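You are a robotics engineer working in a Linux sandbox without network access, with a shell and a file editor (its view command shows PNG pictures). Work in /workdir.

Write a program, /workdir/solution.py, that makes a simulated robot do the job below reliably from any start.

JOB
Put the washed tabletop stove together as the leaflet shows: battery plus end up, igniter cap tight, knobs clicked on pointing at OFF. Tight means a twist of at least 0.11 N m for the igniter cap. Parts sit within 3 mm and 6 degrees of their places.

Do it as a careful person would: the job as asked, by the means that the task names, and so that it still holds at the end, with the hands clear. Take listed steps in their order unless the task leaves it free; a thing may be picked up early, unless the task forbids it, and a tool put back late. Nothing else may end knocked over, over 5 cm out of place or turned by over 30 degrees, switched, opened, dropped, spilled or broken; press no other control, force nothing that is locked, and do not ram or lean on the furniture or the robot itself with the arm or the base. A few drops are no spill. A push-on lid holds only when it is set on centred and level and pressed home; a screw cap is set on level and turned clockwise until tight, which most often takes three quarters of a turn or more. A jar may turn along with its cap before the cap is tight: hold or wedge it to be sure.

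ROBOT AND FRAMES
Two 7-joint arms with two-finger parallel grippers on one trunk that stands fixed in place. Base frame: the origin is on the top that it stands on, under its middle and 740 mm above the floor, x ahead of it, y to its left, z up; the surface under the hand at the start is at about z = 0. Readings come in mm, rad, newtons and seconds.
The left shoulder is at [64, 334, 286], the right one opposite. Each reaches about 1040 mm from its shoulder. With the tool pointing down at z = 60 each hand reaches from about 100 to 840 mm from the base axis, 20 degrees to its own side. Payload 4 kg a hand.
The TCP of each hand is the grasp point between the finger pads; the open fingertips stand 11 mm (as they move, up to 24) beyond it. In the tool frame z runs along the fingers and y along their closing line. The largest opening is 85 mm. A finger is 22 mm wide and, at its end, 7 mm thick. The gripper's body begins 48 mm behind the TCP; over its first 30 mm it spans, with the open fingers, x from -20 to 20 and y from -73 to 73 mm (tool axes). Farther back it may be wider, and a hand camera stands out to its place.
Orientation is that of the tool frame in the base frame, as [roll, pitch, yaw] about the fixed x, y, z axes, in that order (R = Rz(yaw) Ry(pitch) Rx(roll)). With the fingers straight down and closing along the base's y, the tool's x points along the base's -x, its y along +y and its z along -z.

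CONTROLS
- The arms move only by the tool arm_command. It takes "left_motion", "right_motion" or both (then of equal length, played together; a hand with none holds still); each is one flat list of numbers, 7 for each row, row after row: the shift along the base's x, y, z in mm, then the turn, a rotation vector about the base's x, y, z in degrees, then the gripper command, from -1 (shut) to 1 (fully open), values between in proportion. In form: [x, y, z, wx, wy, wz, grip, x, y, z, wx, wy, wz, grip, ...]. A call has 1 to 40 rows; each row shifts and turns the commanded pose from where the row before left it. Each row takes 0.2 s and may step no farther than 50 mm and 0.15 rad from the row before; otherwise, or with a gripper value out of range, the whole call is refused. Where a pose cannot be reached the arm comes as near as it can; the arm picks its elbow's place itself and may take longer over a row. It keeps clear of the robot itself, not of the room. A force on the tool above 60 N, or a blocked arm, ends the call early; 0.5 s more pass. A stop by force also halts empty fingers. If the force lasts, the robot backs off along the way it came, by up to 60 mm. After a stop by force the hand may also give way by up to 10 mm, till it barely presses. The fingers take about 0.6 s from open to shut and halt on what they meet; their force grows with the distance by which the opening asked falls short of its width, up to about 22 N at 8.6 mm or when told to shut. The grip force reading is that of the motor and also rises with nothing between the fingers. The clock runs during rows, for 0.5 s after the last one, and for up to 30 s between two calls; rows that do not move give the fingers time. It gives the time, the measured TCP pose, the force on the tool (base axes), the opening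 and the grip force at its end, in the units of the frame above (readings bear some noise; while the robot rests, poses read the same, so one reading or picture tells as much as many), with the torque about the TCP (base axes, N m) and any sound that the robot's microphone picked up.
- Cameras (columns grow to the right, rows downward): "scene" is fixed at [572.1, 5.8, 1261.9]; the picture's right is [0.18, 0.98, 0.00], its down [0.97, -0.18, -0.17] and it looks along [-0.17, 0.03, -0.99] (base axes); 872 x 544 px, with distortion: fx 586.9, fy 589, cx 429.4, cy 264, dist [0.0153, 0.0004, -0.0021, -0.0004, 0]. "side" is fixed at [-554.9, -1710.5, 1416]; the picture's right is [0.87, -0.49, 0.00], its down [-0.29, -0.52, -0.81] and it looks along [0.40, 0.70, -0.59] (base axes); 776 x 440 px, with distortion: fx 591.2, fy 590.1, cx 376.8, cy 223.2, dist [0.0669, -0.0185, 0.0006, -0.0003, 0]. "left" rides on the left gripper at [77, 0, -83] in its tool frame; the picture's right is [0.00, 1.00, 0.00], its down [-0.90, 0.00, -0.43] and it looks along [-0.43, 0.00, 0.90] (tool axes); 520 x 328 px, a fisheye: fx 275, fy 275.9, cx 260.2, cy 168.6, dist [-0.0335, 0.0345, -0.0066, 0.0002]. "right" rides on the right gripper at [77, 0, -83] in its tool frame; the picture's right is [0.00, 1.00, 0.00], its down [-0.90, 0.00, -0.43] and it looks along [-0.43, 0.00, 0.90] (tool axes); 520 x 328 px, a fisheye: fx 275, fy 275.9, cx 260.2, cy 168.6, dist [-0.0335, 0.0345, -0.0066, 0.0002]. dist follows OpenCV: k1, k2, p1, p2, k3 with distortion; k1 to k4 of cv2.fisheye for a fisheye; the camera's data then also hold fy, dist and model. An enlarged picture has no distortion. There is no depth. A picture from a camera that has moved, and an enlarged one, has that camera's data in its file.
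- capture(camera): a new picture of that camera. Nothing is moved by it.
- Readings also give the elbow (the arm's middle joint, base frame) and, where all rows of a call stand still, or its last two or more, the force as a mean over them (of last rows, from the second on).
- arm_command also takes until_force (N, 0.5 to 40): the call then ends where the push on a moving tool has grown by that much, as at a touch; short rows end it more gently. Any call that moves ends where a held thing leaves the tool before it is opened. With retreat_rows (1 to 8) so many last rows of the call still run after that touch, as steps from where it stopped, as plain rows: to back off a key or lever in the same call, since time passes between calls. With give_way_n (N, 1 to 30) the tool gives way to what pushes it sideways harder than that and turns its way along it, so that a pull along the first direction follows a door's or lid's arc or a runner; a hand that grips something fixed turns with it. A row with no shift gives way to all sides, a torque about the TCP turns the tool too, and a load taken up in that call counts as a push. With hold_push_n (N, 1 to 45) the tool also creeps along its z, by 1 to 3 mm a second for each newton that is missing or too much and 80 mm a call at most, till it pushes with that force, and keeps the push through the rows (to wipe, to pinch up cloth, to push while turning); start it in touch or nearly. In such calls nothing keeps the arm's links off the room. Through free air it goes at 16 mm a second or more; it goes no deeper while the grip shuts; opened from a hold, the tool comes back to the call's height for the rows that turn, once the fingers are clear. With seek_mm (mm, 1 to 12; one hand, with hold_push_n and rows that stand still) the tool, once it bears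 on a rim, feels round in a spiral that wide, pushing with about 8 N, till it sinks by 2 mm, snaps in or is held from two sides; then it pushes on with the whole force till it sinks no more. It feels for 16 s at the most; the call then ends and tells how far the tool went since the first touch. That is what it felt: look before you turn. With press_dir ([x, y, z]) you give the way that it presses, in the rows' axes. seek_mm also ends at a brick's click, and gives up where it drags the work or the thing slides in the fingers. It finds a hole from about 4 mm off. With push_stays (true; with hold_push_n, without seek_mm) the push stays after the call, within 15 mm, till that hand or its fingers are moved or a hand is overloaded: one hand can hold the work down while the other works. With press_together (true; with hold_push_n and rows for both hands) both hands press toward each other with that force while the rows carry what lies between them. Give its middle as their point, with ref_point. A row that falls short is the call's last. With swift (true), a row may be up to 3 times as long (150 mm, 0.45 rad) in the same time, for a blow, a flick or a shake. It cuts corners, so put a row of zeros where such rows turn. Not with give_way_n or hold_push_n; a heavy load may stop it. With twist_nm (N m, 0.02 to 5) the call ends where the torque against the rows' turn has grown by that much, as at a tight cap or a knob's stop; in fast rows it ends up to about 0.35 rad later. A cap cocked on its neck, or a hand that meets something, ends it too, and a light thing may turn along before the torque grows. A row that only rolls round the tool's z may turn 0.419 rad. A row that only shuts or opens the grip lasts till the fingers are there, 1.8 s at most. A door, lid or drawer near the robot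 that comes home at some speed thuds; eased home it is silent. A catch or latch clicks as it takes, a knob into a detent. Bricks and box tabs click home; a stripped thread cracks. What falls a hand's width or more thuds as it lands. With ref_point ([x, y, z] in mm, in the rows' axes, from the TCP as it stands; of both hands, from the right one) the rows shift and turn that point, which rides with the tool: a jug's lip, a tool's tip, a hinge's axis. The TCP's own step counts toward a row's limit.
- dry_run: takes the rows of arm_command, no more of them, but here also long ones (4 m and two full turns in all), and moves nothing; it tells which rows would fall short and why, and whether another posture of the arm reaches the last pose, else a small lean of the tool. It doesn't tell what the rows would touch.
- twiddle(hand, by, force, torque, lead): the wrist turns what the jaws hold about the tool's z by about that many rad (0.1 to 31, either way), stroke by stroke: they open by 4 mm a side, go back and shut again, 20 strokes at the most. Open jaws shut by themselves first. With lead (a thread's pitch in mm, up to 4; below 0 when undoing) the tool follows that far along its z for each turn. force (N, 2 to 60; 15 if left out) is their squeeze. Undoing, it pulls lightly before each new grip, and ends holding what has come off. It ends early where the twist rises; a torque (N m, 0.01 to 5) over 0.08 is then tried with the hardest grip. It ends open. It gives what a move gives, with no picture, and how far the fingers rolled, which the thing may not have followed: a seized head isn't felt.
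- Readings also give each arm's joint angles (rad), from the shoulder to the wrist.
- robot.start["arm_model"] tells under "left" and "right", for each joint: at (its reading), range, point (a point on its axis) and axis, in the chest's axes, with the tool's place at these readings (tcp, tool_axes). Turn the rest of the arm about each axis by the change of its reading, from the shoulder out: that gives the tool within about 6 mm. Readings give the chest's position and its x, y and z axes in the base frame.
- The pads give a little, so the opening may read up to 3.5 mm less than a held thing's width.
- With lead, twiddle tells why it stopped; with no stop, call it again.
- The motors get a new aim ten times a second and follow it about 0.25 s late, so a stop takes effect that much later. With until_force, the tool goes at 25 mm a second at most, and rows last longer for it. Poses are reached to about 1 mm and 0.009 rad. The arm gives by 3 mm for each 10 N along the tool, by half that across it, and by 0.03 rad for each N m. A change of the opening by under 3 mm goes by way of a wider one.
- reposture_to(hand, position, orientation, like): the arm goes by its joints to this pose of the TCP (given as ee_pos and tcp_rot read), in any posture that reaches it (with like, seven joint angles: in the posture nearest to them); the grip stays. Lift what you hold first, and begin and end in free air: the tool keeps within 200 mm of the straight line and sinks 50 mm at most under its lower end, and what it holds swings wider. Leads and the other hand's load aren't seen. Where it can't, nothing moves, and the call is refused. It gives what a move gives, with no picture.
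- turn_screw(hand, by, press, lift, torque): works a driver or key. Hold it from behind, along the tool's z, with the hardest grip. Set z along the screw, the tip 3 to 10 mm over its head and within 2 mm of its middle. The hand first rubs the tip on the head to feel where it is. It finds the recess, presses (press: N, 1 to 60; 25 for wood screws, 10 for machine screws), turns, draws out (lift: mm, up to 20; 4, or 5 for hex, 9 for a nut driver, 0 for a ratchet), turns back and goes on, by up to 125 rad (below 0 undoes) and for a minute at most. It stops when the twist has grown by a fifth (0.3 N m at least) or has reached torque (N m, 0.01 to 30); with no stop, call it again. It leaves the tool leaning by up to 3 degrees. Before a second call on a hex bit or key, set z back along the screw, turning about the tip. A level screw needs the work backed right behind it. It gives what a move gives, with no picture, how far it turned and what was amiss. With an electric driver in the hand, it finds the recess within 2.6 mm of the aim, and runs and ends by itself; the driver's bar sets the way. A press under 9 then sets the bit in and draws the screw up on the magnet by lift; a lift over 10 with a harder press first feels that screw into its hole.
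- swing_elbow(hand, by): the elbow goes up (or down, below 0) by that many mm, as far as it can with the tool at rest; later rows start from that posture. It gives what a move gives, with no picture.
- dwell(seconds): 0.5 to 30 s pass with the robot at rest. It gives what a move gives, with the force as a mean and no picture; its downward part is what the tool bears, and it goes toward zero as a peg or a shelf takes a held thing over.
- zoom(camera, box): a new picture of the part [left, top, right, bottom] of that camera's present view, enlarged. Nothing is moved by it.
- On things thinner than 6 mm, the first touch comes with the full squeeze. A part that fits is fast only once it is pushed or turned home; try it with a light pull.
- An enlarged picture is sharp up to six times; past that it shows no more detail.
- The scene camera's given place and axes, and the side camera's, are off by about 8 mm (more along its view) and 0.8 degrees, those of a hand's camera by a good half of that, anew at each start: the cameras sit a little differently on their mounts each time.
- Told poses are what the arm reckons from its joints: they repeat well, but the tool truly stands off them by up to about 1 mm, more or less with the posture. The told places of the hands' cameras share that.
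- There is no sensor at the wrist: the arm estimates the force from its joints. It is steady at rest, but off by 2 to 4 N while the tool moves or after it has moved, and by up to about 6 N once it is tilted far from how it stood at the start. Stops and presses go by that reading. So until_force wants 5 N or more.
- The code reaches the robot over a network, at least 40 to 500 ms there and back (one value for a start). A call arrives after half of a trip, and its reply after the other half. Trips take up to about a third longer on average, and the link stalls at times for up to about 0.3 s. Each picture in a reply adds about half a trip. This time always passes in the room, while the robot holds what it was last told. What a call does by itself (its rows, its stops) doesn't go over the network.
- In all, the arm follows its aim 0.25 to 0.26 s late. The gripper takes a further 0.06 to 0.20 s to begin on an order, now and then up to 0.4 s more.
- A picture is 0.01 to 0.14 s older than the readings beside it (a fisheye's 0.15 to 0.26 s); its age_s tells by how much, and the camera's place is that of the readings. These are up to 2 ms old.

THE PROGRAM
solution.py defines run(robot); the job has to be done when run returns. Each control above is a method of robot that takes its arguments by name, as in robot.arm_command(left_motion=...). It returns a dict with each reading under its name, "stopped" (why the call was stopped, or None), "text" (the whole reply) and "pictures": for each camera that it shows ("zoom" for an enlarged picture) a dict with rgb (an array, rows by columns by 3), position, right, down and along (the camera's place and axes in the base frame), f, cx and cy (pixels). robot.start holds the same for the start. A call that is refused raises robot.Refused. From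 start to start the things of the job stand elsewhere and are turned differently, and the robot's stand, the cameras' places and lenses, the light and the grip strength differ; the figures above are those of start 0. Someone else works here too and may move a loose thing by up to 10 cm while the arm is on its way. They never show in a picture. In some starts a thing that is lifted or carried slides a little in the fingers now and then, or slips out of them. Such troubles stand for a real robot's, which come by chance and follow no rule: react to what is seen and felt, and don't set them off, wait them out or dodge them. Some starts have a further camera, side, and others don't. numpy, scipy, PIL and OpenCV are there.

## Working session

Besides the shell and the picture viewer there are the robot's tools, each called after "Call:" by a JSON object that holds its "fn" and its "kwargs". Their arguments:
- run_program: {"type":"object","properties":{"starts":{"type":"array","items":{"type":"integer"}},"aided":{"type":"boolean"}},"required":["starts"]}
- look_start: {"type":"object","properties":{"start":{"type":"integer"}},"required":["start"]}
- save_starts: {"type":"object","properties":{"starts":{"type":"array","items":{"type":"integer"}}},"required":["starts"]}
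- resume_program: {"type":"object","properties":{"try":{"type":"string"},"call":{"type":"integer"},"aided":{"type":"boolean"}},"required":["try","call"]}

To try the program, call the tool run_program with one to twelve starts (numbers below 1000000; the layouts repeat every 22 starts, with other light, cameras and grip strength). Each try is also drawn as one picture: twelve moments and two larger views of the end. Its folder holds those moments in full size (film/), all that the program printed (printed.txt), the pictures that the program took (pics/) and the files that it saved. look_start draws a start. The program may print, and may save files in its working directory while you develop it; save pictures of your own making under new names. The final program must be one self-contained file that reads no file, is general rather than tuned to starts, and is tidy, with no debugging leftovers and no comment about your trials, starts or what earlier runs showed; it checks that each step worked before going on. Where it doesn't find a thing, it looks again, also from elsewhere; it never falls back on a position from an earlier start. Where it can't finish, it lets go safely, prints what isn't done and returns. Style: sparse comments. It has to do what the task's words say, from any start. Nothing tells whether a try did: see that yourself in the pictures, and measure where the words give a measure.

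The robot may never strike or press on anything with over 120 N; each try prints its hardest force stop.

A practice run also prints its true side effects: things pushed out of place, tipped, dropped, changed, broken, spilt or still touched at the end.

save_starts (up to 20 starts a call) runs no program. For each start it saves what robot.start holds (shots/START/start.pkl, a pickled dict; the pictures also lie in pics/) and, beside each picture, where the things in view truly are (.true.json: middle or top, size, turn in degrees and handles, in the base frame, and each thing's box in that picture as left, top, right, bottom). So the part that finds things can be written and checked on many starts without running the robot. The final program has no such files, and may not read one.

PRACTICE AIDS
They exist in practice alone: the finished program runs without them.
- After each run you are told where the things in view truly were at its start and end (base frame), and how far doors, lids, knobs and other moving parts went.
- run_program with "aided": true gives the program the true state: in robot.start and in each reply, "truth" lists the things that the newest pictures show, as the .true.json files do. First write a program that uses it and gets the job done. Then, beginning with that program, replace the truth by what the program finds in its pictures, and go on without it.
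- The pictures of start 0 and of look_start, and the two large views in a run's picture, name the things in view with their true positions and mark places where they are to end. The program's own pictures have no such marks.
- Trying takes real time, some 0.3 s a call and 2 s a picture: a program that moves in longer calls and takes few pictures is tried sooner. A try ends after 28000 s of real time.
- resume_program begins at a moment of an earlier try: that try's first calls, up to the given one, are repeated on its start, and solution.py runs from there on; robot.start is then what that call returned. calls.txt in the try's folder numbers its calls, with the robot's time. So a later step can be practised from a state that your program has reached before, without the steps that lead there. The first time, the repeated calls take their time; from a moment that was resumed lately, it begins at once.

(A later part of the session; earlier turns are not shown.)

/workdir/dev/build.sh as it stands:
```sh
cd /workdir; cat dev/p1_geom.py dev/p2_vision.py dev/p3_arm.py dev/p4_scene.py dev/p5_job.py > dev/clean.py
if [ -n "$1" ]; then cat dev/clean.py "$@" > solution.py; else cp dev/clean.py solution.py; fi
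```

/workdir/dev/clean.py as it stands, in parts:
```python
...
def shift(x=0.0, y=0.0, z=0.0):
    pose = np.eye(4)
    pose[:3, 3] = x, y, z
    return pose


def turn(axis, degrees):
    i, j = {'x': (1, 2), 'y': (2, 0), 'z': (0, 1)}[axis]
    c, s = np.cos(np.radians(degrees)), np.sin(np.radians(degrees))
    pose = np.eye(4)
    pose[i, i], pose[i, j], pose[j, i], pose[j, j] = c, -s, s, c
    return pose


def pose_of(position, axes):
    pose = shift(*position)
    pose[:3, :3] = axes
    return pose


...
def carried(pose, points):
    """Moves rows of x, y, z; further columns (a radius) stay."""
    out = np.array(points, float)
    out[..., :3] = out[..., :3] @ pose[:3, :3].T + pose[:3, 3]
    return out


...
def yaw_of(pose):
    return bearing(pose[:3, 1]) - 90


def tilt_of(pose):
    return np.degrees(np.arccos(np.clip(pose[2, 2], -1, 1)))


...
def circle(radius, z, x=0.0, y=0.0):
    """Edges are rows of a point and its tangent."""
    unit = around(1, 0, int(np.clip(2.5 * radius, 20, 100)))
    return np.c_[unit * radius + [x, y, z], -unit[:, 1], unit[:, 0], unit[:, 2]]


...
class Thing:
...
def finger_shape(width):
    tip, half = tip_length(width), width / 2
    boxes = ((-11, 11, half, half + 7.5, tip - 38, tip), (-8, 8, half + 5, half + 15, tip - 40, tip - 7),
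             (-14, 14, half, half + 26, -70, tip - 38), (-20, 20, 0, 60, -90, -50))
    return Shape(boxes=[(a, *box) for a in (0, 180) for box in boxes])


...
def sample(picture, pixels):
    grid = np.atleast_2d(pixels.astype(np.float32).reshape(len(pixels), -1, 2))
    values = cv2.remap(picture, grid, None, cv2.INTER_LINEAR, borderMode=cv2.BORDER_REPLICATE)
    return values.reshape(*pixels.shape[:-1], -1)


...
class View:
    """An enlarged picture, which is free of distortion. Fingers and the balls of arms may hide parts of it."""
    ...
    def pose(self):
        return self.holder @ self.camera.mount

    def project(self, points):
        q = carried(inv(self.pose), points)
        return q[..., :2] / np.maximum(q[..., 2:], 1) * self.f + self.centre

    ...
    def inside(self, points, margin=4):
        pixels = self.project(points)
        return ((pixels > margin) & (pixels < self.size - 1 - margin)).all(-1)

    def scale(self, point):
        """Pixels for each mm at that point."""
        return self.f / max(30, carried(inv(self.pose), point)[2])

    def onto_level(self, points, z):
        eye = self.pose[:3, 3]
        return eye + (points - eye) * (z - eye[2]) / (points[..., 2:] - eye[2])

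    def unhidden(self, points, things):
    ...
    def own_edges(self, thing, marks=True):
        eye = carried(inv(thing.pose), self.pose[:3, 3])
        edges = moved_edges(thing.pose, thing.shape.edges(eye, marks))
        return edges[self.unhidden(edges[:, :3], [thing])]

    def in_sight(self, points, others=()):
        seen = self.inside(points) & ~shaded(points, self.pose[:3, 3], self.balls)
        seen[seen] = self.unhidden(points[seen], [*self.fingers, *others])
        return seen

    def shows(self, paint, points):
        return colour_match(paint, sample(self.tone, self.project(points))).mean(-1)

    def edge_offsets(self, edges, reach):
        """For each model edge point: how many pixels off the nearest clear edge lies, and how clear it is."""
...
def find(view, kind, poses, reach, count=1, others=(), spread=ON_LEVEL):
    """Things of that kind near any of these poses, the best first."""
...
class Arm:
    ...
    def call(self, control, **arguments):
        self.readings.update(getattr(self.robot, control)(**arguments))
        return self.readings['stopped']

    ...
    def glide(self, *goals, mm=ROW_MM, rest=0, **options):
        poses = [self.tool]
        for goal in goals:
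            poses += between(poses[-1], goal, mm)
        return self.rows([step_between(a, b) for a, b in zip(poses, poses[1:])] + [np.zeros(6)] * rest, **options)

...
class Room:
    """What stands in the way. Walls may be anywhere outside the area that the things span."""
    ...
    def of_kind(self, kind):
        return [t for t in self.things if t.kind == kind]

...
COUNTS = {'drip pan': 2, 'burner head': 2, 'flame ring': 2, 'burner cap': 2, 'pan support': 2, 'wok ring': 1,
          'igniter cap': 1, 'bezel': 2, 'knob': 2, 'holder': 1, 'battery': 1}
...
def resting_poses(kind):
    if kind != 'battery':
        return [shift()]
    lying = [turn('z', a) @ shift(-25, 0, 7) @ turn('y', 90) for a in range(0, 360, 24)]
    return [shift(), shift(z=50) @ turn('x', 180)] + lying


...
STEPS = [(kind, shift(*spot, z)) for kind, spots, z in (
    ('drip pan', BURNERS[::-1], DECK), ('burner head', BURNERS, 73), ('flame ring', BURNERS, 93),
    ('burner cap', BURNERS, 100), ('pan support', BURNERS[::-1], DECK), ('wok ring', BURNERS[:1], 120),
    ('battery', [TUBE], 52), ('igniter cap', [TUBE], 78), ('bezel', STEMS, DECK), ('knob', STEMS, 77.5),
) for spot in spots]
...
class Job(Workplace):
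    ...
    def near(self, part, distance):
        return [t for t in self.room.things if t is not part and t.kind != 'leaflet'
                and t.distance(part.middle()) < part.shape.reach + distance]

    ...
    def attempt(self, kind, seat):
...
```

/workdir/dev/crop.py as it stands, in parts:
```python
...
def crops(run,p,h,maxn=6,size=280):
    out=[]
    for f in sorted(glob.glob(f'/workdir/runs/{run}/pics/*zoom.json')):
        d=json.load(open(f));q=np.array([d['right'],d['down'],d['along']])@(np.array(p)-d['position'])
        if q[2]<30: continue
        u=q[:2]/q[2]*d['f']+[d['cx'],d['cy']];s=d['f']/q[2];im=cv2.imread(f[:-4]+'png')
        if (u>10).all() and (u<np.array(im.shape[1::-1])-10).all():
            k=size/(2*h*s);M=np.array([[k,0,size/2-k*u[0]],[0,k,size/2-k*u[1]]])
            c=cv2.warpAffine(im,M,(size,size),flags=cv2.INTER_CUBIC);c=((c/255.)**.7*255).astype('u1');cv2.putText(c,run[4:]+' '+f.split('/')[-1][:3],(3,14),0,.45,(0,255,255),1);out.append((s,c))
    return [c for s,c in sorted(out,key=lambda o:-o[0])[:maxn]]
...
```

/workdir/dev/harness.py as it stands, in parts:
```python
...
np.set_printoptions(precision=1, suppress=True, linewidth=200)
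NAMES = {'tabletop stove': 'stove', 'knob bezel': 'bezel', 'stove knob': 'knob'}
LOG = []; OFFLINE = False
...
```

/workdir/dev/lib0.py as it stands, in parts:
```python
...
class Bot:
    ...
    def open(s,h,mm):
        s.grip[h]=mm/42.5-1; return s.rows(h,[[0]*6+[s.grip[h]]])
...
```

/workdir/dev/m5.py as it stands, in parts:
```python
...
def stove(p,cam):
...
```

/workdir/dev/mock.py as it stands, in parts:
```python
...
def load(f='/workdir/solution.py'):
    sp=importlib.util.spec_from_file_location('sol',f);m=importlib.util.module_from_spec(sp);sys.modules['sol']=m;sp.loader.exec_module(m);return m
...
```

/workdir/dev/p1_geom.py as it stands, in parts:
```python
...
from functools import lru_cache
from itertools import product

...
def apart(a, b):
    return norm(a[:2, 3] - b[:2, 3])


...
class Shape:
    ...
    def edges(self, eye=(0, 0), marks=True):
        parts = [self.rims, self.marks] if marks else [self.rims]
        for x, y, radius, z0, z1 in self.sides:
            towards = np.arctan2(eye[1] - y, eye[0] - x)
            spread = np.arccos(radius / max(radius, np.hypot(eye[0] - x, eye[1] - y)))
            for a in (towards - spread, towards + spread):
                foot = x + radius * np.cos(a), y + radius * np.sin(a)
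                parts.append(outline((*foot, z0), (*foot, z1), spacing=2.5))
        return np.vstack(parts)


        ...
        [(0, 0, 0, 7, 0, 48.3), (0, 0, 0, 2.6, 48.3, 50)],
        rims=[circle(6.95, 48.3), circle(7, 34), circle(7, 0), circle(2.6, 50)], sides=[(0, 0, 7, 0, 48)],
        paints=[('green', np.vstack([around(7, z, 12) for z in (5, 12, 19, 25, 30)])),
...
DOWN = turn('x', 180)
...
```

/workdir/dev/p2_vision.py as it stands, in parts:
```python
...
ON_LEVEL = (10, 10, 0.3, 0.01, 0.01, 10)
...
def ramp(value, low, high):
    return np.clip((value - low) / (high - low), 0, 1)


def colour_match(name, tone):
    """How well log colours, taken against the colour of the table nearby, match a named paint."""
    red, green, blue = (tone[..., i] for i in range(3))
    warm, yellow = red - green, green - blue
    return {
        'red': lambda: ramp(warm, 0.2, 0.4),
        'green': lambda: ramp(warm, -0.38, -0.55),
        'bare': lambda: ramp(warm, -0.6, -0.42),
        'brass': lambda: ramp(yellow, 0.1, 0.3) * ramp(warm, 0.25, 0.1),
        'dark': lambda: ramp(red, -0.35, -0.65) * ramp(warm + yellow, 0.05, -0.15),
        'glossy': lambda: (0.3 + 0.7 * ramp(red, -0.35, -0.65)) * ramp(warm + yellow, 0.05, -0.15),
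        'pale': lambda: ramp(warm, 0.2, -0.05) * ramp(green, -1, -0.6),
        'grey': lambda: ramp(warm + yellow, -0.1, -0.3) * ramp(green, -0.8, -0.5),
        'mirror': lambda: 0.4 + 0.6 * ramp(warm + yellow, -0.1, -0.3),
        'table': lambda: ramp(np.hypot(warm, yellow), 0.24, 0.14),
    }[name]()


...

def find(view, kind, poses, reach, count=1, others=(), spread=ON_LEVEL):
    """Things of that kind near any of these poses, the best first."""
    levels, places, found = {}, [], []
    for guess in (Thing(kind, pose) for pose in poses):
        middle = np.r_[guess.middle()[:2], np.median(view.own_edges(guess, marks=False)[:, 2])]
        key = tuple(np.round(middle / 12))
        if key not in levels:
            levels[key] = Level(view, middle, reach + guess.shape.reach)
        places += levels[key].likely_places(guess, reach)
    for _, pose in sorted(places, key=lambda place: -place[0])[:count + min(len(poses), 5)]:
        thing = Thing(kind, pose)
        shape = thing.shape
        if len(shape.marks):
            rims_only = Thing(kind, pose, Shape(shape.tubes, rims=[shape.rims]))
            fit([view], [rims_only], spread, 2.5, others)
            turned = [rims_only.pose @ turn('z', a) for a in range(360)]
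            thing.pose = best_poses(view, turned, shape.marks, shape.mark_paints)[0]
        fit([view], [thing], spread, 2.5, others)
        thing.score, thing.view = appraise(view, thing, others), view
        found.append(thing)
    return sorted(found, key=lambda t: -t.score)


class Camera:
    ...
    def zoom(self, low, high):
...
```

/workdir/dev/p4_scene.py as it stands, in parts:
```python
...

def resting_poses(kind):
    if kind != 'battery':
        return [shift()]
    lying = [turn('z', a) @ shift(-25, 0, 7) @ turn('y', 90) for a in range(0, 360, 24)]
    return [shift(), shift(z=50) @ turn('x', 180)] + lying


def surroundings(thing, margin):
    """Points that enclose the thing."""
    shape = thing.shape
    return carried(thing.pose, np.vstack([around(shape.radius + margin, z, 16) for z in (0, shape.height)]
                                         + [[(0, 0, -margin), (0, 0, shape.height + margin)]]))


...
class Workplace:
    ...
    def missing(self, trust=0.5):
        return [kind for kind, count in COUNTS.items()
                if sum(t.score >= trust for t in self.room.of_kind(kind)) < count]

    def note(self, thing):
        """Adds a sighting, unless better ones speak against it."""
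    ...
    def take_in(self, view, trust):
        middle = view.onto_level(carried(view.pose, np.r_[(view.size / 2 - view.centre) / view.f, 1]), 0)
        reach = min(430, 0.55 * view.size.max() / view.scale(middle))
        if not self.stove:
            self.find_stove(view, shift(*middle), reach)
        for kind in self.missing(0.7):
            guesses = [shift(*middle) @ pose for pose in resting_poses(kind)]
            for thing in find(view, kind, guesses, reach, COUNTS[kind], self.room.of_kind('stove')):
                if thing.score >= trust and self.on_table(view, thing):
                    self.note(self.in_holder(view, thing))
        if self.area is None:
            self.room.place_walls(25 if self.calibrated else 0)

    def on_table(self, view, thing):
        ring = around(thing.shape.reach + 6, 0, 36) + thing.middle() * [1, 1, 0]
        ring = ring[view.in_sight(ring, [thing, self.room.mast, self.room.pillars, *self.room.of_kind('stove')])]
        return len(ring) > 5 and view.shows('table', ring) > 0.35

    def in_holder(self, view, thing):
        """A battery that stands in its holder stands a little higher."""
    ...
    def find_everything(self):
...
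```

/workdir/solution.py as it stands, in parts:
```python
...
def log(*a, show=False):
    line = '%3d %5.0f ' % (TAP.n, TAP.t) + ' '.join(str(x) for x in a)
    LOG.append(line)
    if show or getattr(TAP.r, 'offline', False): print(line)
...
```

View /workdir/pics/m.png

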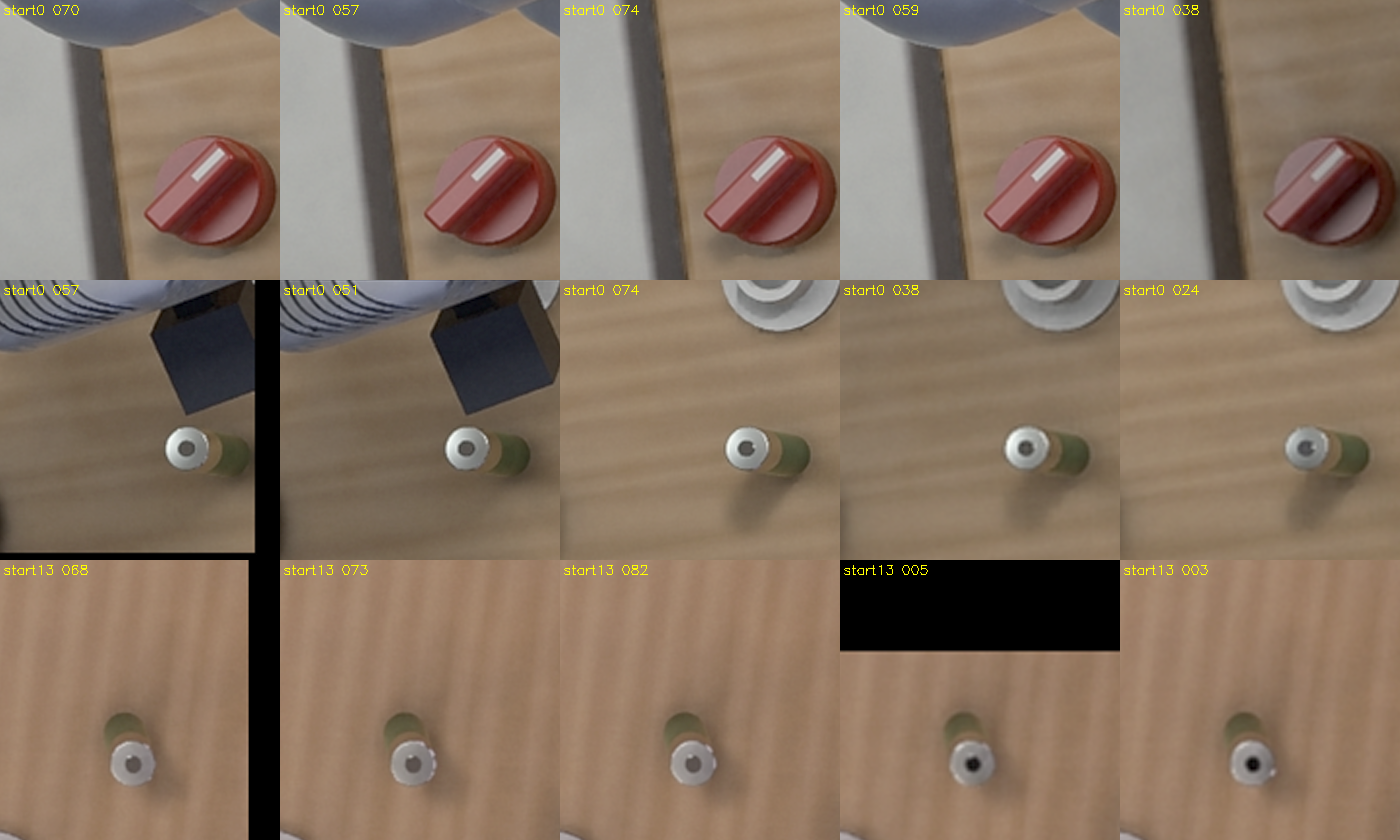

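```bash
cd /workdir; cat > dev/vt.py <<'EOF'
import pickle,glob,sys,time,json,os
exec(''.join(open(f'/workdir/dev/{n}.py').read() for n in ('p1_geom','p2_vision','p3_arm','p4_scene','p5_job')))
np.set_printoptions(precision=2,suppress=True,linewidth=170)
N={'tabletop stove':'stove','knob bezel':'bezel','stove knob':'knob'}
MOUNT=shift(77,0,-83)@turn('y',-25.45)@turn('z',90)
class Cam:
    def __init__(s,m=None): s.mount=shift() if m is None else m.copy(); s.table_tone=np.log(np.float32([150,108,76]));s.arm=None;s.name='x'
def told(d): return pose_of(d['position'],Rotation.from_matrix(np.array([d['right'],d['down'],d['along']]).T).as_matrix())
def jv(run,n):
    f=f'/workdir/runs/{run}/pics/{n:03d}_zoom';d=json.load(open(f+'.json'));d['rgb']=cv2.imread(f+'.png')[...,::-1]
    return View(Cam(told(d)),d,shift())
def hv(f,cam=None):
    f=glob.glob(f+'*.png')[0][:-4];d=pickle.load(open(f+'.pkl','rb'));d['rgb']=cv2.imread(f+'.png')[...,::-1]
    tool=d['tool'] if 'tool' in d else pose_of(d['tcp'],d['Rt'])
    v=View(cam or Cam(MOUNT),d,tool,[Thing('fingers',tool,finger_shape(min(85,d['opening'])))]);v.d=d;v.name=f
    return v
def draw(v,things,others=(),k=1,gam=.7,label=True):
    im=cv2.resize(((np.clip(v.rgb,0,255)/255.)**gam*255).astype('u1'),None,fx=k,fy=k,interpolation=cv2.INTER_CUBIC)
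    for t in things:
        e=v.own_edges(t);e=e[v.in_sight(e[:,:3],[o for o in others if o is not t])]
        if not len(e): continue
        al=max(1,.45*v.scale(t.middle()));o,c,_=v.edge_offsets(e,al+.5)
        for u,g in zip(v.project(e[:,:3]),(abs(o)<al)&(c>.2)):
            cv2.circle(im,tuple(np.round(((u+.5)*k-.5)*16).astype(int).tolist()),10,(0,255,0) if g else (255,0,255),-1,cv2.LINE_AA,4)
        if label: cv2.putText(im,'%s %.2f'%(t.kind.split()[-1],t.score),tuple((v.project(t.middle())*k+[15,-15]).astype(int).tolist()),0,.45,(0,255,255),1)
    return im
def close(v,things,p,half,size=280,others=(),text=''):
    k=size/(2*half*v.scale(np.array(p)));im=draw(v,things,others,k,label=False);u=((v.project(np.array(p,float))+.5)*k).astype(int)
    im=np.pad(im,((size,size),(size,size),(0,0)))[u[1]+size//2:u[1]+size//2+size,u[0]+size//2:u[0]+size//2+size].copy()
    if im.shape[:2]!=(size,size): im=np.zeros((size,size,3),'u1')
    cv2.putText(im,text,(3,14),0,.45,(255,255,0),1);return im
def grid(ims,cols,out='/workdir/pics/m.png'):
    H=max(i.shape[0] for i in ims);W=max(i.shape[1] for i in ims);ims=[np.pad(i,((0,H-i.shape[0]),(0,W-i.shape[1]),(0,0))) for i in ims]
    while len(ims)%cols: ims.append(0*ims[0])
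    cv2.imwrite(out,np.vstack([np.hstack(ims[i:i+cols]) for i in range(0,len(ims),cols)])[...,::-1])
def desc(t): return '%-12s %s yaw %.1f tilt %.1f score %.2f'%(t.kind,t.pose[:3,3].round(1),yaw_of(t.pose),tilt_of(t.pose),t.score)
EOF
cat > dev/d2.py <<'EOF'
exec(open('/workdir/dev/vt.py').read())
ims=[]
for run,ns,kind,p in (('009_start0',(4,24,38,74),'knob',(362,-440)),('009_start0',(4,24,38,74),'battery',(438,-325)),('009_start13',(3,5,68,73),'battery',(430,-185))):
  for n in ns:
    v=jv(run,n)
    f=find(v,kind,[shift(*p)],40)[0]
    middle = v.onto_level(carried(v.pose, np.r_[(v.size / 2 - v.centre) / v.f, 1]), 0)
    g=find(v,kind,[shift(*middle)@q for q in resting_poses(kind)],430,COUNTS[kind])
    tones=[]
    for name,pts in f.shape.paints:
        pts=carried(f.pose,pts);pts=pts[v.unhidden(pts,[f])];t=sample(v.tone,v.project(pts)).mean(0);tones.append((name,t,t[:2]-t[1:]))
    print(n,desc(f),tones,'\n     ',[(x.pose[:2,3].round(),round(x.score,2)) for x in g])
    ims.append(close(v,[f],f.middle(),30))
grid(ims,4)
EOF
python3 dev/d2.py
```

```text
4 knob         [ 364.  -443.9   -0. ] yaw 35.5 tilt 0.0 score 0.66 [('red', array([-0.21, -0.59, -0.37], dtype=float32), array([ 0.38, -0.22], dtype=float32))] 
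      [(array([ 272., -332.]), 0.89), (array([ 212., -612.]), 0.52), (array([ 367., -439.]), 0.47)]
24 knob         [ 364.1 -444.    -0. ] yaw 35.8 tilt 0.0 score 0.60 [('red', array([-0.21, -0.57, -0.36], dtype=float32), array([ 0.36, -0.22], dtype=float32))] 
      [(array([ 272., -332.]), 0.85), (array([ 212., -613.]), 0.53), (array([ 367., -439.]), 0.48)]
38 knob         [ 367.1 -438.1   -0. ] yaw 65.2 tilt 0.0 score 0.45 [('red', array([-0.33, -0.71, -0.6 ], dtype=float32), array([ 0.38, -0.11], dtype=float32))] 
      [(array([ 272., -332.]), 0.93), (array([ 212., -613.]), 0.56), (array([ 367., -438.]), 0.46)]
74 knob         [ 364.2 -443.7   -0. ] yaw 36.4 tilt 0.0 score 0.55 [('red', array([-0.17, -0.56, -0.35], dtype=float32), array([ 0.39, -0.21], dtype=float32))] 
      [(array([ 272., -332.]), 0.94), (array([ 367., -438.]), 0.45), (array([ 210., -615.]), 0.4)]
4 battery      [ 451.9 -320.2   -0. ] yaw -0.0 tilt 0.0 score 0.12 [('green', array([-0.54, -0.44, -0.53], dtype=float32), array([-0.1 ,  0.08], dtype=float32)), ('bare', array([-0.14, -0.03,  0.09], dtype=float32), array([-0.11, -0.12], dtype=float32))] 
      [(array([ 281., -592.]), 0.25), (array([ 272., -613.]), 0.25), (array([ 322., -615.]), 0.23), (array([ 320., -619.]), 0.22), (array([ 301., -659.]), 0.05), (array([ 687., -194.]), 0.02)]
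24 battery      [ 451.9 -320.3   -0. ] yaw 0.0 tilt 0.0 score 0.12 [('green', array([-0.54, -0.44, -0.52], dtype=float32), array([-0.1 ,  0.08], dtype=float32)), ('bare', array([-0.14, -0.03,  0.09], dtype=float32), array([-0.11, -0.11], dtype=float32))] 
      [(array([ 282., -592.]), 0.32), (array([ 285., -597.]), 0.25), (array([ 272., -613.]), 0.24), (array([ 291., -612.]), 0.18), (array([249., 101.]), 0.04), (array([222.,  93.]), 0.01)]
38 battery      [ 451.9 -320.2   -0. ] yaw -0.0 tilt 0.0 score 0.12 [('green', array([-0.52, -0.42, -0.51], dtype=float32), array([-0.09,  0.09], dtype=float32)), ('bare', array([0.03, 0.14, 0.25], dtype=float32), array([-0.11, -0.1 ], dtype=float32))] 
      [(array([ 276., -606.]), 0.29), (array([ 282., -595.]), 0.28), (array([ 285., -597.]), 0.22), (array([ 316., -628.]), 0.2), (array([ 322., -614.]), 0.16), (array([ 277., -689.]), 0.16)]
74 battery      [ 452.  -320.1   -0. ] yaw 0.0 tilt 0.0 score 0.12 [('green', array([-0.53, -0.42, -0.5 ], dtype=float32), array([-0.11,  0.09], dtype=float32)), ('bare', array([-0.01,  0.1 ,  0.22], dtype=float32), array([-0.11, -0.11], dtype=float32))] 
      [(array([ 315., -627.]), 0.3), (array([ 277., -613.]), 0.3), (array([ 275., -608.]), 0.26), (array([ 281., -595.]), 0.25), (array([ 323., -616.]), 0.23), (array([ 277., -693.]), 0.2)]
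3 battery      [ 413.8 -194.7   -0. ] yaw -0.0 tilt 0.0 score 0.11 [('green', array([-0.4 , -0.31, -0.37], dtype=float32), array([-0.08,  0.06], dtype=float32)), ('bare', array([-0.14, -0.  ,  0.15], dtype=float32), array([-0.14, -0.15], dtype=float32))] 
      [(array([381.,  96.]), 0.11), (array([ 375., -249.]), 0.1), (array([383.,  98.]), 0.1), (array([683., 231.]), 0.08), (array([   4., -170.]), 0.05), (array([604., -89.]), 0.02)]
5 battery      [ 413.6 -194.6   -0. ] yaw -0.0 tilt 0.0 score 0.12 [('green', array([-0.37, -0.27, -0.34], dtype=float32), array([-0.09,  0.07], dtype=float32)), ('bare', array([-0.13,  0.01,  0.16], dtype=float32), array([-0.14, -0.15], dtype=float32))] 
      [(array([ 260., -549.]), 0.28), (array([ 304., -553.]), 0.24), (array([ 254., -561.]), 0.2), (array([ 302., -566.]), 0.18), (array([  58., -605.]), 0.02), (array([  57., -564.]), 0.01)]
68 battery      [ 413.9 -194.7   -0. ] yaw 0.0 tilt 0.0 score 0.12 [('green', array([-0.4 , -0.3 , -0.38], dtype=float32), array([-0.1 ,  0.07], dtype=float32)), ('bare', array([-0.1 ,  0.03,  0.18], dtype=float32), array([-0.13, -0.15], dtype=float32))] 
      [(array([242., -72.]), 0.1), (array([ 375., -246.]), 0.06), (array([   3., -170.]), 0.04)]
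73 battery      [ 414.1 -194.6   -0. ] yaw -0.0 tilt 0.0 score 0.12 [('green', array([-0.41, -0.3 , -0.38], dtype=float32), array([-0.11,  0.08], dtype=float32)), ('bare', array([-0.11,  0.03,  0.18], dtype=float32), array([-0.14, -0.15], dtype=float32))] 
      [(array([ 589., -207.]), 0.06), (array([ 302., -167.]), 0.04), (array([ 375., -248.]), 0.04), (array([ 374., -246.]), 0.03), (array([602., -70.]), 0.03), (array([ 221., -287.]), 0.02)]
```

View /workdir/pics/m.png

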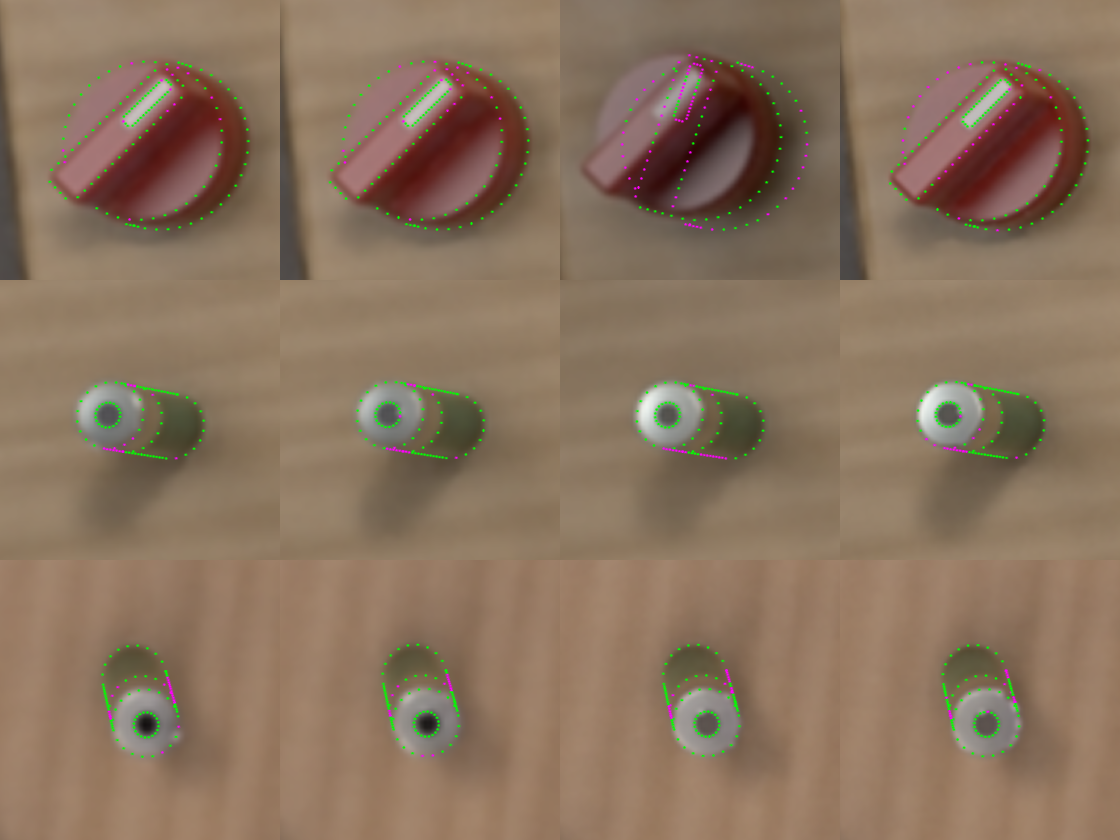

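```bash
cd /workdir; python3 - <<'EOF'
s=open('dev/p2_vision.py').read()
s=s.replace("""        'red': lambda: ramp(warm, 0.2, 0.4),
        'green': lambda: ramp(warm, -0.38, -0.55),
        'bare': lambda: ramp(warm, -0.6, -0.42),
""","""        'red': lambda: ramp(warm - yellow, 0.12, 0.26) * ramp(warm, -0.06, 0.02),
        'green': lambda: ramp(yellow - warm, 0.06, 0.14) * ramp(warm, -0.02, -0.07) * ramp(yellow, -0.25, -0.1),
        'bare': lambda: ramp(yellow - warm, 0.4, 0.2),
""")
s=s.replace("def find(view, kind, poses, reach, count=1, others=(), spread=ON_LEVEL):","def find(view, kind, poses, reach, count=1, others=(), spread=ON_LEVEL, plausible=bool):")
s=s.replace("""    for _, pose in sorted(places, key=lambda place: -place[0])[:count + min(len(poses), 5)]:
        thing = Thing(kind, pose)
        shape = thing.shape
        if len(shape.marks):
            rims_only = Thing(kind, pose, Shape""","""    guesses = (Thing(kind, pose) for _, pose in sorted(places, key=lambda place: -place[0])[:150])
    for thing in islice(filter(plausible, guesses), count + 1 + min(len(poses), 6)):
        shape = thing.shape
        if len(shape.marks):
            rims_only = Thing(kind, thing.pose, Shape""")
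open('dev/p2_vision.py','w').write(s)
s=open('dev/p1_geom.py').read()
s=s.replace("from itertools import product","from itertools import islice, product");open('dev/p1_geom.py','w').write(s)
s=open('dev/p4_scene.py').read()
s=s.replace("""            for thing in find(view, kind, guesses, reach, COUNTS[kind], self.room.of_kind('stove')):
                if thing.score >= trust and self.on_table(view, thing):
""","""            for thing in find(view, kind, guesses, reach, COUNTS[kind], self.room.of_kind('stove'),
                              plausible=lambda guess: self.on_table(view, guess)):
                if thing.score >= trust:
""")
open('dev/p4_scene.py','w').write(s)
EOF
cat > dev/d2.py <<'EOF'
exec(open('/workdir/dev/vt.py').read())
class W(Workplace):
    def __init__(s): s.room=Room()
w=W()
for run,ns in (('009_start0',(4,24,38,74)),('009_start13',(3,5,68,73)),('009_start4',[int(f.split('/')[-1][:3]) for f in sorted(glob.glob('/workdir/runs/009_start4/pics/*zoom.png'))[:9]])):
  for n in ns:
    v=jv(run,n);t0=time.time();o=[]
    middle = v.onto_level(carried(v.pose, np.r_[(v.size / 2 - v.centre) / v.f, 1]), 0)
    for kind in ('knob','battery','igniter cap'):
        g=find(v,kind,[shift(*middle)@q for q in resting_poses(kind)],430,COUNTS[kind],plausible=lambda t:w.on_table(v,t))
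        o.append(kind[:3]+' '+' '.join('%d,%d/%d:%.2f'%(*x.middle()[:2],tilt_of(x.pose),x.score) for x in g[:3]))
    print(n,'%.1fs'%(time.time()-t0),' | '.join(o))
EOF
python3 dev/d2.py
```

```text
4 0.9s kno 271,-331/0:0.89 366,-438/0:0.50 326,-316/0:0.14 | bat 451,-320/0:0.80 453,-316/179:0.65 582,-165/179:0.06 | ign 328,-313/0:0.83 369,-431/0:0.07
24 0.9s kno 364,-443/0:0.87 271,-331/0:0.85 326,-316/0:0.15 | bat 453,-316/179:0.68 | ign 328,-313/0:0.80
38 0.8s kno 271,-331/0:0.93 364,-443/0:0.79 326,-316/0:0.11 | bat 453,-316/179:0.55 | ign 328,-313/0:0.77
74 0.8s kno 271,-331/0:0.94 364,-443/0:0.79 326,-316/0:0.06 | bat 452,-320/0:0.82 453,-315/179:0.74 | ign 328,-313/0:0.80
3 0.9s kno 291,-176/0:0.86 485,-220/0:0.16 165,-82/0:0.06 | bat 413,-194/0:0.70 374,-248/179:0.10 101,158/179:0.07 | ign 484,-218/0:0.96
5 0.9s kno 213,-300/0:0.83 485,-220/0:0.16 372,-250/0:0.06 | bat 413,-194/0:0.82 412,-191/179:0.53 739,-549/179:0.04 | ign 484,-218/0:0.95
68 0.9s kno 292,-176/0:0.89 213,-299/0:0.86 164,-82/0:0.06 | bat 413,-194/0:0.78 413,-194/179:0.46 241,-71/179:0.10 | ign 
73 0.9s kno 213,-300/0:0.91 292,-176/0:0.88 486,-220/0:0.04 | bat 414,-194/0:0.79 413,-194/179:0.45 589,-206/179:0.06 | ign 484,-218/0:0.92
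1 0.9s kno 460,-318/0:0.06 447,-323/0:0.05 | bat  | ign 
2 0.9s kno 465,-325/0:0.08 180,-380/0:0.07 357,-448/0:0.07 | bat  | ign 
3 0.8s kno  | bat  | ign 
4 0.9s kno 279,-706/0:0.88 279,-580/0:0.87 438,-547/0:0.17 | bat 315,-676/89:0.51 329,-664/89:0.32 323,-662/179:0.21 | ign 441,-548/0:0.96
5 0.9s kno 279,-706/0:0.91 279,-580/0:0.88 180,-380/0:0.07 | bat 314,-676/89:0.58 328,-664/89:0.32 332,-669/90:0.25 | ign 
7 0.8s kno 279,-580/0:0.90 279,-706/0:0.87 445,-548/0:0.16 | bat 314,-676/89:0.53 329,-665/90:0.28 312,-668/89:0.23 | ign 441,-548/0:0.97
8 0.7s kno  | bat  | ign 
9 0.7s kno  | bat  | ign 
10 0.7s kno  | bat 557,240/90:0.08 | ign 
```

```bash
cd /workdir; cat > dev/d2.py <<'EOF'
exec(open('/workdir/dev/vt.py').read())
ims=[]
for f in sorted(glob.glob('/workdir/runs/009_start4/pics/*zoom.png')):
    n=int(f.split('/')[-1][:3]);v=jv('009_start4',n)
    if not v.inside(np.array([314,-680,7.]),30): continue
    g=find(v,'battery',[shift(314,-680)@q for q in resting_poses('battery')],30)
    if not g: continue
    f=g[0];tones=[]
    for name,pts in f.shape.paints:
        pts=carried(f.pose,pts);pts=pts[v.unhidden(pts,[f])];t=sample(v.tone,v.project(pts));tones.append((name,round(float(v.shows(name,pts)),2),np.percentile(t[:,0]-t[:,1],[20,50,80]).round(2).tolist(),np.percentile(t[:,1]-t[:,2],[20,50,80]).round(2).tolist()))
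    print(n,desc(f),tones)
    ims.append(close(v,[f],f.middle(),40,text=str(n)))
grid(ims[:2]+ims[-6:],4)
EOF
python3 dev/d2.py
```

```text
4 battery      [ 334.6 -661.1    7. ] yaw -142.1 tilt 90.0 score 0.54 [('green', 1.0, [-0.86, -0.65, -0.3], [-0.0, 0.02, 0.06]), ('bare', 1.0, [-0.21, -0.08, -0.05], [-0.24, -0.13, -0.07])]
5 battery      [ 334.5 -661.3    7. ] yaw -142.2 tilt 90.0 score 0.58 [('green', 1.0, [-0.87, -0.68, -0.3], [0.0, 0.03, 0.08]), ('bare', 1.0, [-0.2, -0.07, -0.03], [-0.23, -0.12, -0.05])]
7 battery      [ 334.6 -661.2    7. ] yaw -142.6 tilt 90.0 score 0.51 [('green', 1.0, [-0.84, -0.68, -0.31], [-0.0, 0.02, 0.06]), ('bare', 1.0, [-0.2, -0.08, -0.06], [-0.23, -0.13, -0.07])]
78 battery      [ 334.6 -661.4    7. ] yaw -142.5 tilt 90.0 score 0.66 [('green', 1.0, [-0.95, -0.73, -0.32], [0.02, 0.04, 0.08]), ('bare', 1.0, [-0.19, -0.06, -0.02], [-0.22, -0.1, -0.05])]
```

View /workdir/pics/m.png

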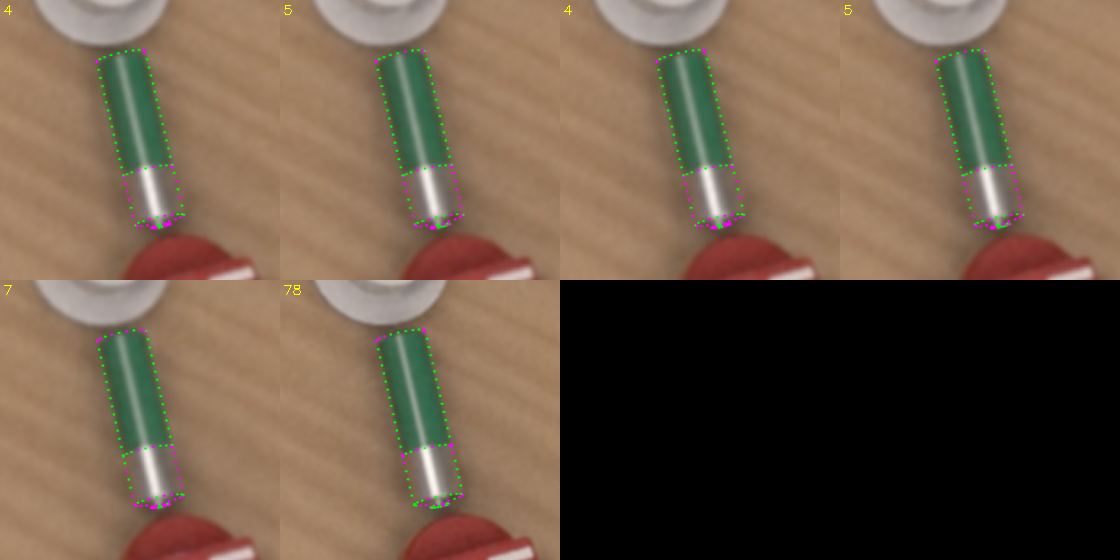

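```bash
cd /workdir; python3 - <<'EOF'
s=open('dev/p1_geom.py').read()
s=s.replace("circle(2.6, 50)], sides=[(0, 0, 7, 0, 48)]","circle(2.6, 50)[::2]], sides=[(0, 0, 7, 0, 36)]").replace("(*foot, z1), spacing=2.5)","(*foot, z1), spacing=1.5)")
open('dev/p1_geom.py','w').write(s)
s=open('dev/p4_scene.py').read()
old=s[s.index("def resting_poses"):s.index("def surroundings")]
new='''def resting_poses(kind, spot):
    """Groups of poses in which the part may rest on the table; only the battery has more than one."""
    if kind != 'battery':
        return [[spot]]
    lying = [spot @ turn('z', a) @ shift(-25, 0, 7) @ turn('y', 90) for a in range(0, 360, 24)]
    return [[spot], [spot @ shift(z=50) @ DOWN], lying]


'''
s=s.replace(old,new)
old=s[s.index("            guesses = [shift(*middle) @ pose"):s.index("        if self.area is None:")]
new='''            for thing in self.find_loose(view, kind, middle, reach, COUNTS[kind]):
                if 0.3 < thing.score < 0.75:
                    thing = max([thing, *self.find_loose(view, kind, thing.middle(), 12)], key=lambda t: t.score)
                if thing.score >= trust:
                    self.note(thing)
'''
s=s.replace(old,new)
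s=s.replace('''    def on_table(self''','''    def find_loose(self, view, kind, near, reach, count=1):
        found = [self.in_holder(view, thing) for poses in resting_poses(kind, shift(*near[:2]))
                 for thing in find(view, kind, poses, reach, count, self.room.of_kind('stove'),
                                   plausible=lambda guess: self.on_table(view, guess))]
        return sorted(found, key=lambda t: -t.score)

    def on_table(self''')
open('dev/p4_scene.py','w').write(s)
EOF
cat > dev/x.py <<'EOF'
def experiment(job):
    job.held=None
    job.find_everything()
    log(job.missing(),show=True)
    def screw(arm):
        job.cameras[arm].zoom((150,100),(370,320))
        for i in range(3):
            arm.call('twiddle', hand=arm.name, by=6, force=15, torque=0.2, lead=2)
            job.cameras[arm].zoom((150,100),(370,320))
            log([t for t in TAP.truth if t['name'] not in ('drip pan','burner head','flame ring','burner cap','pan support','wok ring')])
            if arm.readings['stopped']: break
    def click(arm):
        job.cameras[arm].zoom((150,100),(370,320));log([t for t in TAP.truth if t['name']=='stove knob'])
        for f in (12,18,25):
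            arm.glide(shift(z=-8)@arm.tool,mm=1,until_force=f)
            job.cameras[arm].zoom((150,100),(370,320));log([t for t in TAP.truth if t['name']=='stove knob'])
            if 'click' in arm.readings['text']: break
            arm.glide(shift(z=f*.3)@arm.tool)
    job.screw_on=screw;job.click_on=click
    for kind,seat in STEPS[11:]:
        for i in range(2):
            if job.attempt(kind,seat) or any(t.kind==kind and apart(t.pose,job.stove.pose@seat)<10 for t in job.room.things): break
        for t in job.room.things:
            if t.kind==kind and t.pose[2,3]>40: t.fitted=True
EOF
bash dev/build.sh dev/harness.py dev/x.py; python3 -c "import solution"
```

```text
(no output)
```

Call:
{"fn": "run_program", "kwargs": {"starts": [0], "aided": true}}

```text
start 0: the program ran to its end; ended at 193 s after 65 calls; force stops 0; side effects: none; picture: runs/010_start0/film.png
truly, at the start (base frame, mm): tabletop stove middle [329.0, 124.0, 46.0], turned -89.0 degrees; drip pan middle [242.0, 618.0, 8.0], turned 3.0 degrees; burner head middle [122.0, -79.0, 13.0], turned -179.0 degrees; flame ring middle [454.0, -165.0, 7.0], turned 64.0 degrees; burner cap middle [330.0, -150.0, 6.0], turned -83.0 degrees; pan support middle [194.0, 444.0, 30.0], turned -81.0 degrees; knob bezel middle [117.0, -451.0, 5.0], turned -170.0 degrees; drip pan middle [443.0, 646.0, 8.0], turned -113.0 degrees; burner head middle [192.0, -236.0, 13.0], turned 89.0 degrees; flame ring middle [367.0, -248.0, 7.0], turned -84.0 degrees; burner cap middle [470.0, -256.0, 6.0], turned -82.0 degrees; pan support middle [429.0, 459.0, 30.0], turned 84.0 degrees; knob bezel middle [441.0, -443.0, 5.0], turned -64.0 degrees; wok ring middle [621.0, -205.0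, 20.0], turned 10.0 degrees; battery middle [438.0, -340.0, 25.0], turned -166.0 degrees; stove knob middle [256.0, -351.0, 14.0], turned 25.0 degrees
truly, at the end (base frame, mm): tabletop stove middle [329.0, 124.0, 46.0], turned -89.0 degrees; drip pan middle [242.0, 618.0, 8.0], turned 3.0 degrees; burner head middle [122.0, -79.0, 13.0], turned -179.0 degrees; flame ring middle [454.0, -165.0, 7.0], turned 64.0 degrees; burner cap middle [330.0, -150.0, 6.0], turned -83.0 degrees; pan support middle [194.0, 444.0, 30.0], turned -81.0 degrees; knob bezel middle [117.0, -451.0, 5.0], turned -170.0 degrees; drip pan middle [443.0, 646.0, 8.0], turned -113.0 degrees; burner head middle [192.0, -236.0, 13.0], turned 89.0 degrees; flame ring middle [367.0, -248.0, 7.0], turned -84.0 degrees; burner cap middle [470.0, -256.0, 6.0], turned -82.0 degrees; pan support middle [429.0, 459.0, 30.0], turned 84.0 degrees; knob bezel middle [502.0, -436.0, 5.0], turned -66.0 degrees; wok ring middle [621.0, -205.0, 20.0], turned 10.0 degrees; battery middle [238.0, 122.0, 77.0], turned -105.0 degrees; stove knob middle [256.0, -351.0, 14.0], turned 25.0 degrees
 25    41 []
 65   193 TROUBLE the fingers missed the bezel
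 65   193 Traceback (most recent call last):
  File "solution.py", line 1588, in run
    experiment(Job(TAP))
    ~~~~~~~~~~^^^^^^^^^^
  File "solution.py", line 1614, in experiment
    if job.attempt(kind,seat) or any(t.kind==kind and apart(t.pose,job.stove.pose@seat)<10 for t in job.room.things): break
       ~~~~~~~~~~~^^^^^^^^^^^
  File "solution.py", line 1571, in _att
    try: return _attempt(job, *a)
                ~~~~~~~~^^^^^^^^^
  File "solution.py", line 1446, in attempt
    if not self.pick(plan):
           ~~~~~~~~~^^^^^^
  File "solution.py", line 1354, in pick
    raise Trouble(f'the fingers missed the {part.kind}')
<run_path>.Trouble: the fingers missed the bezel

 65   193 END cpu 12 pics 26
```

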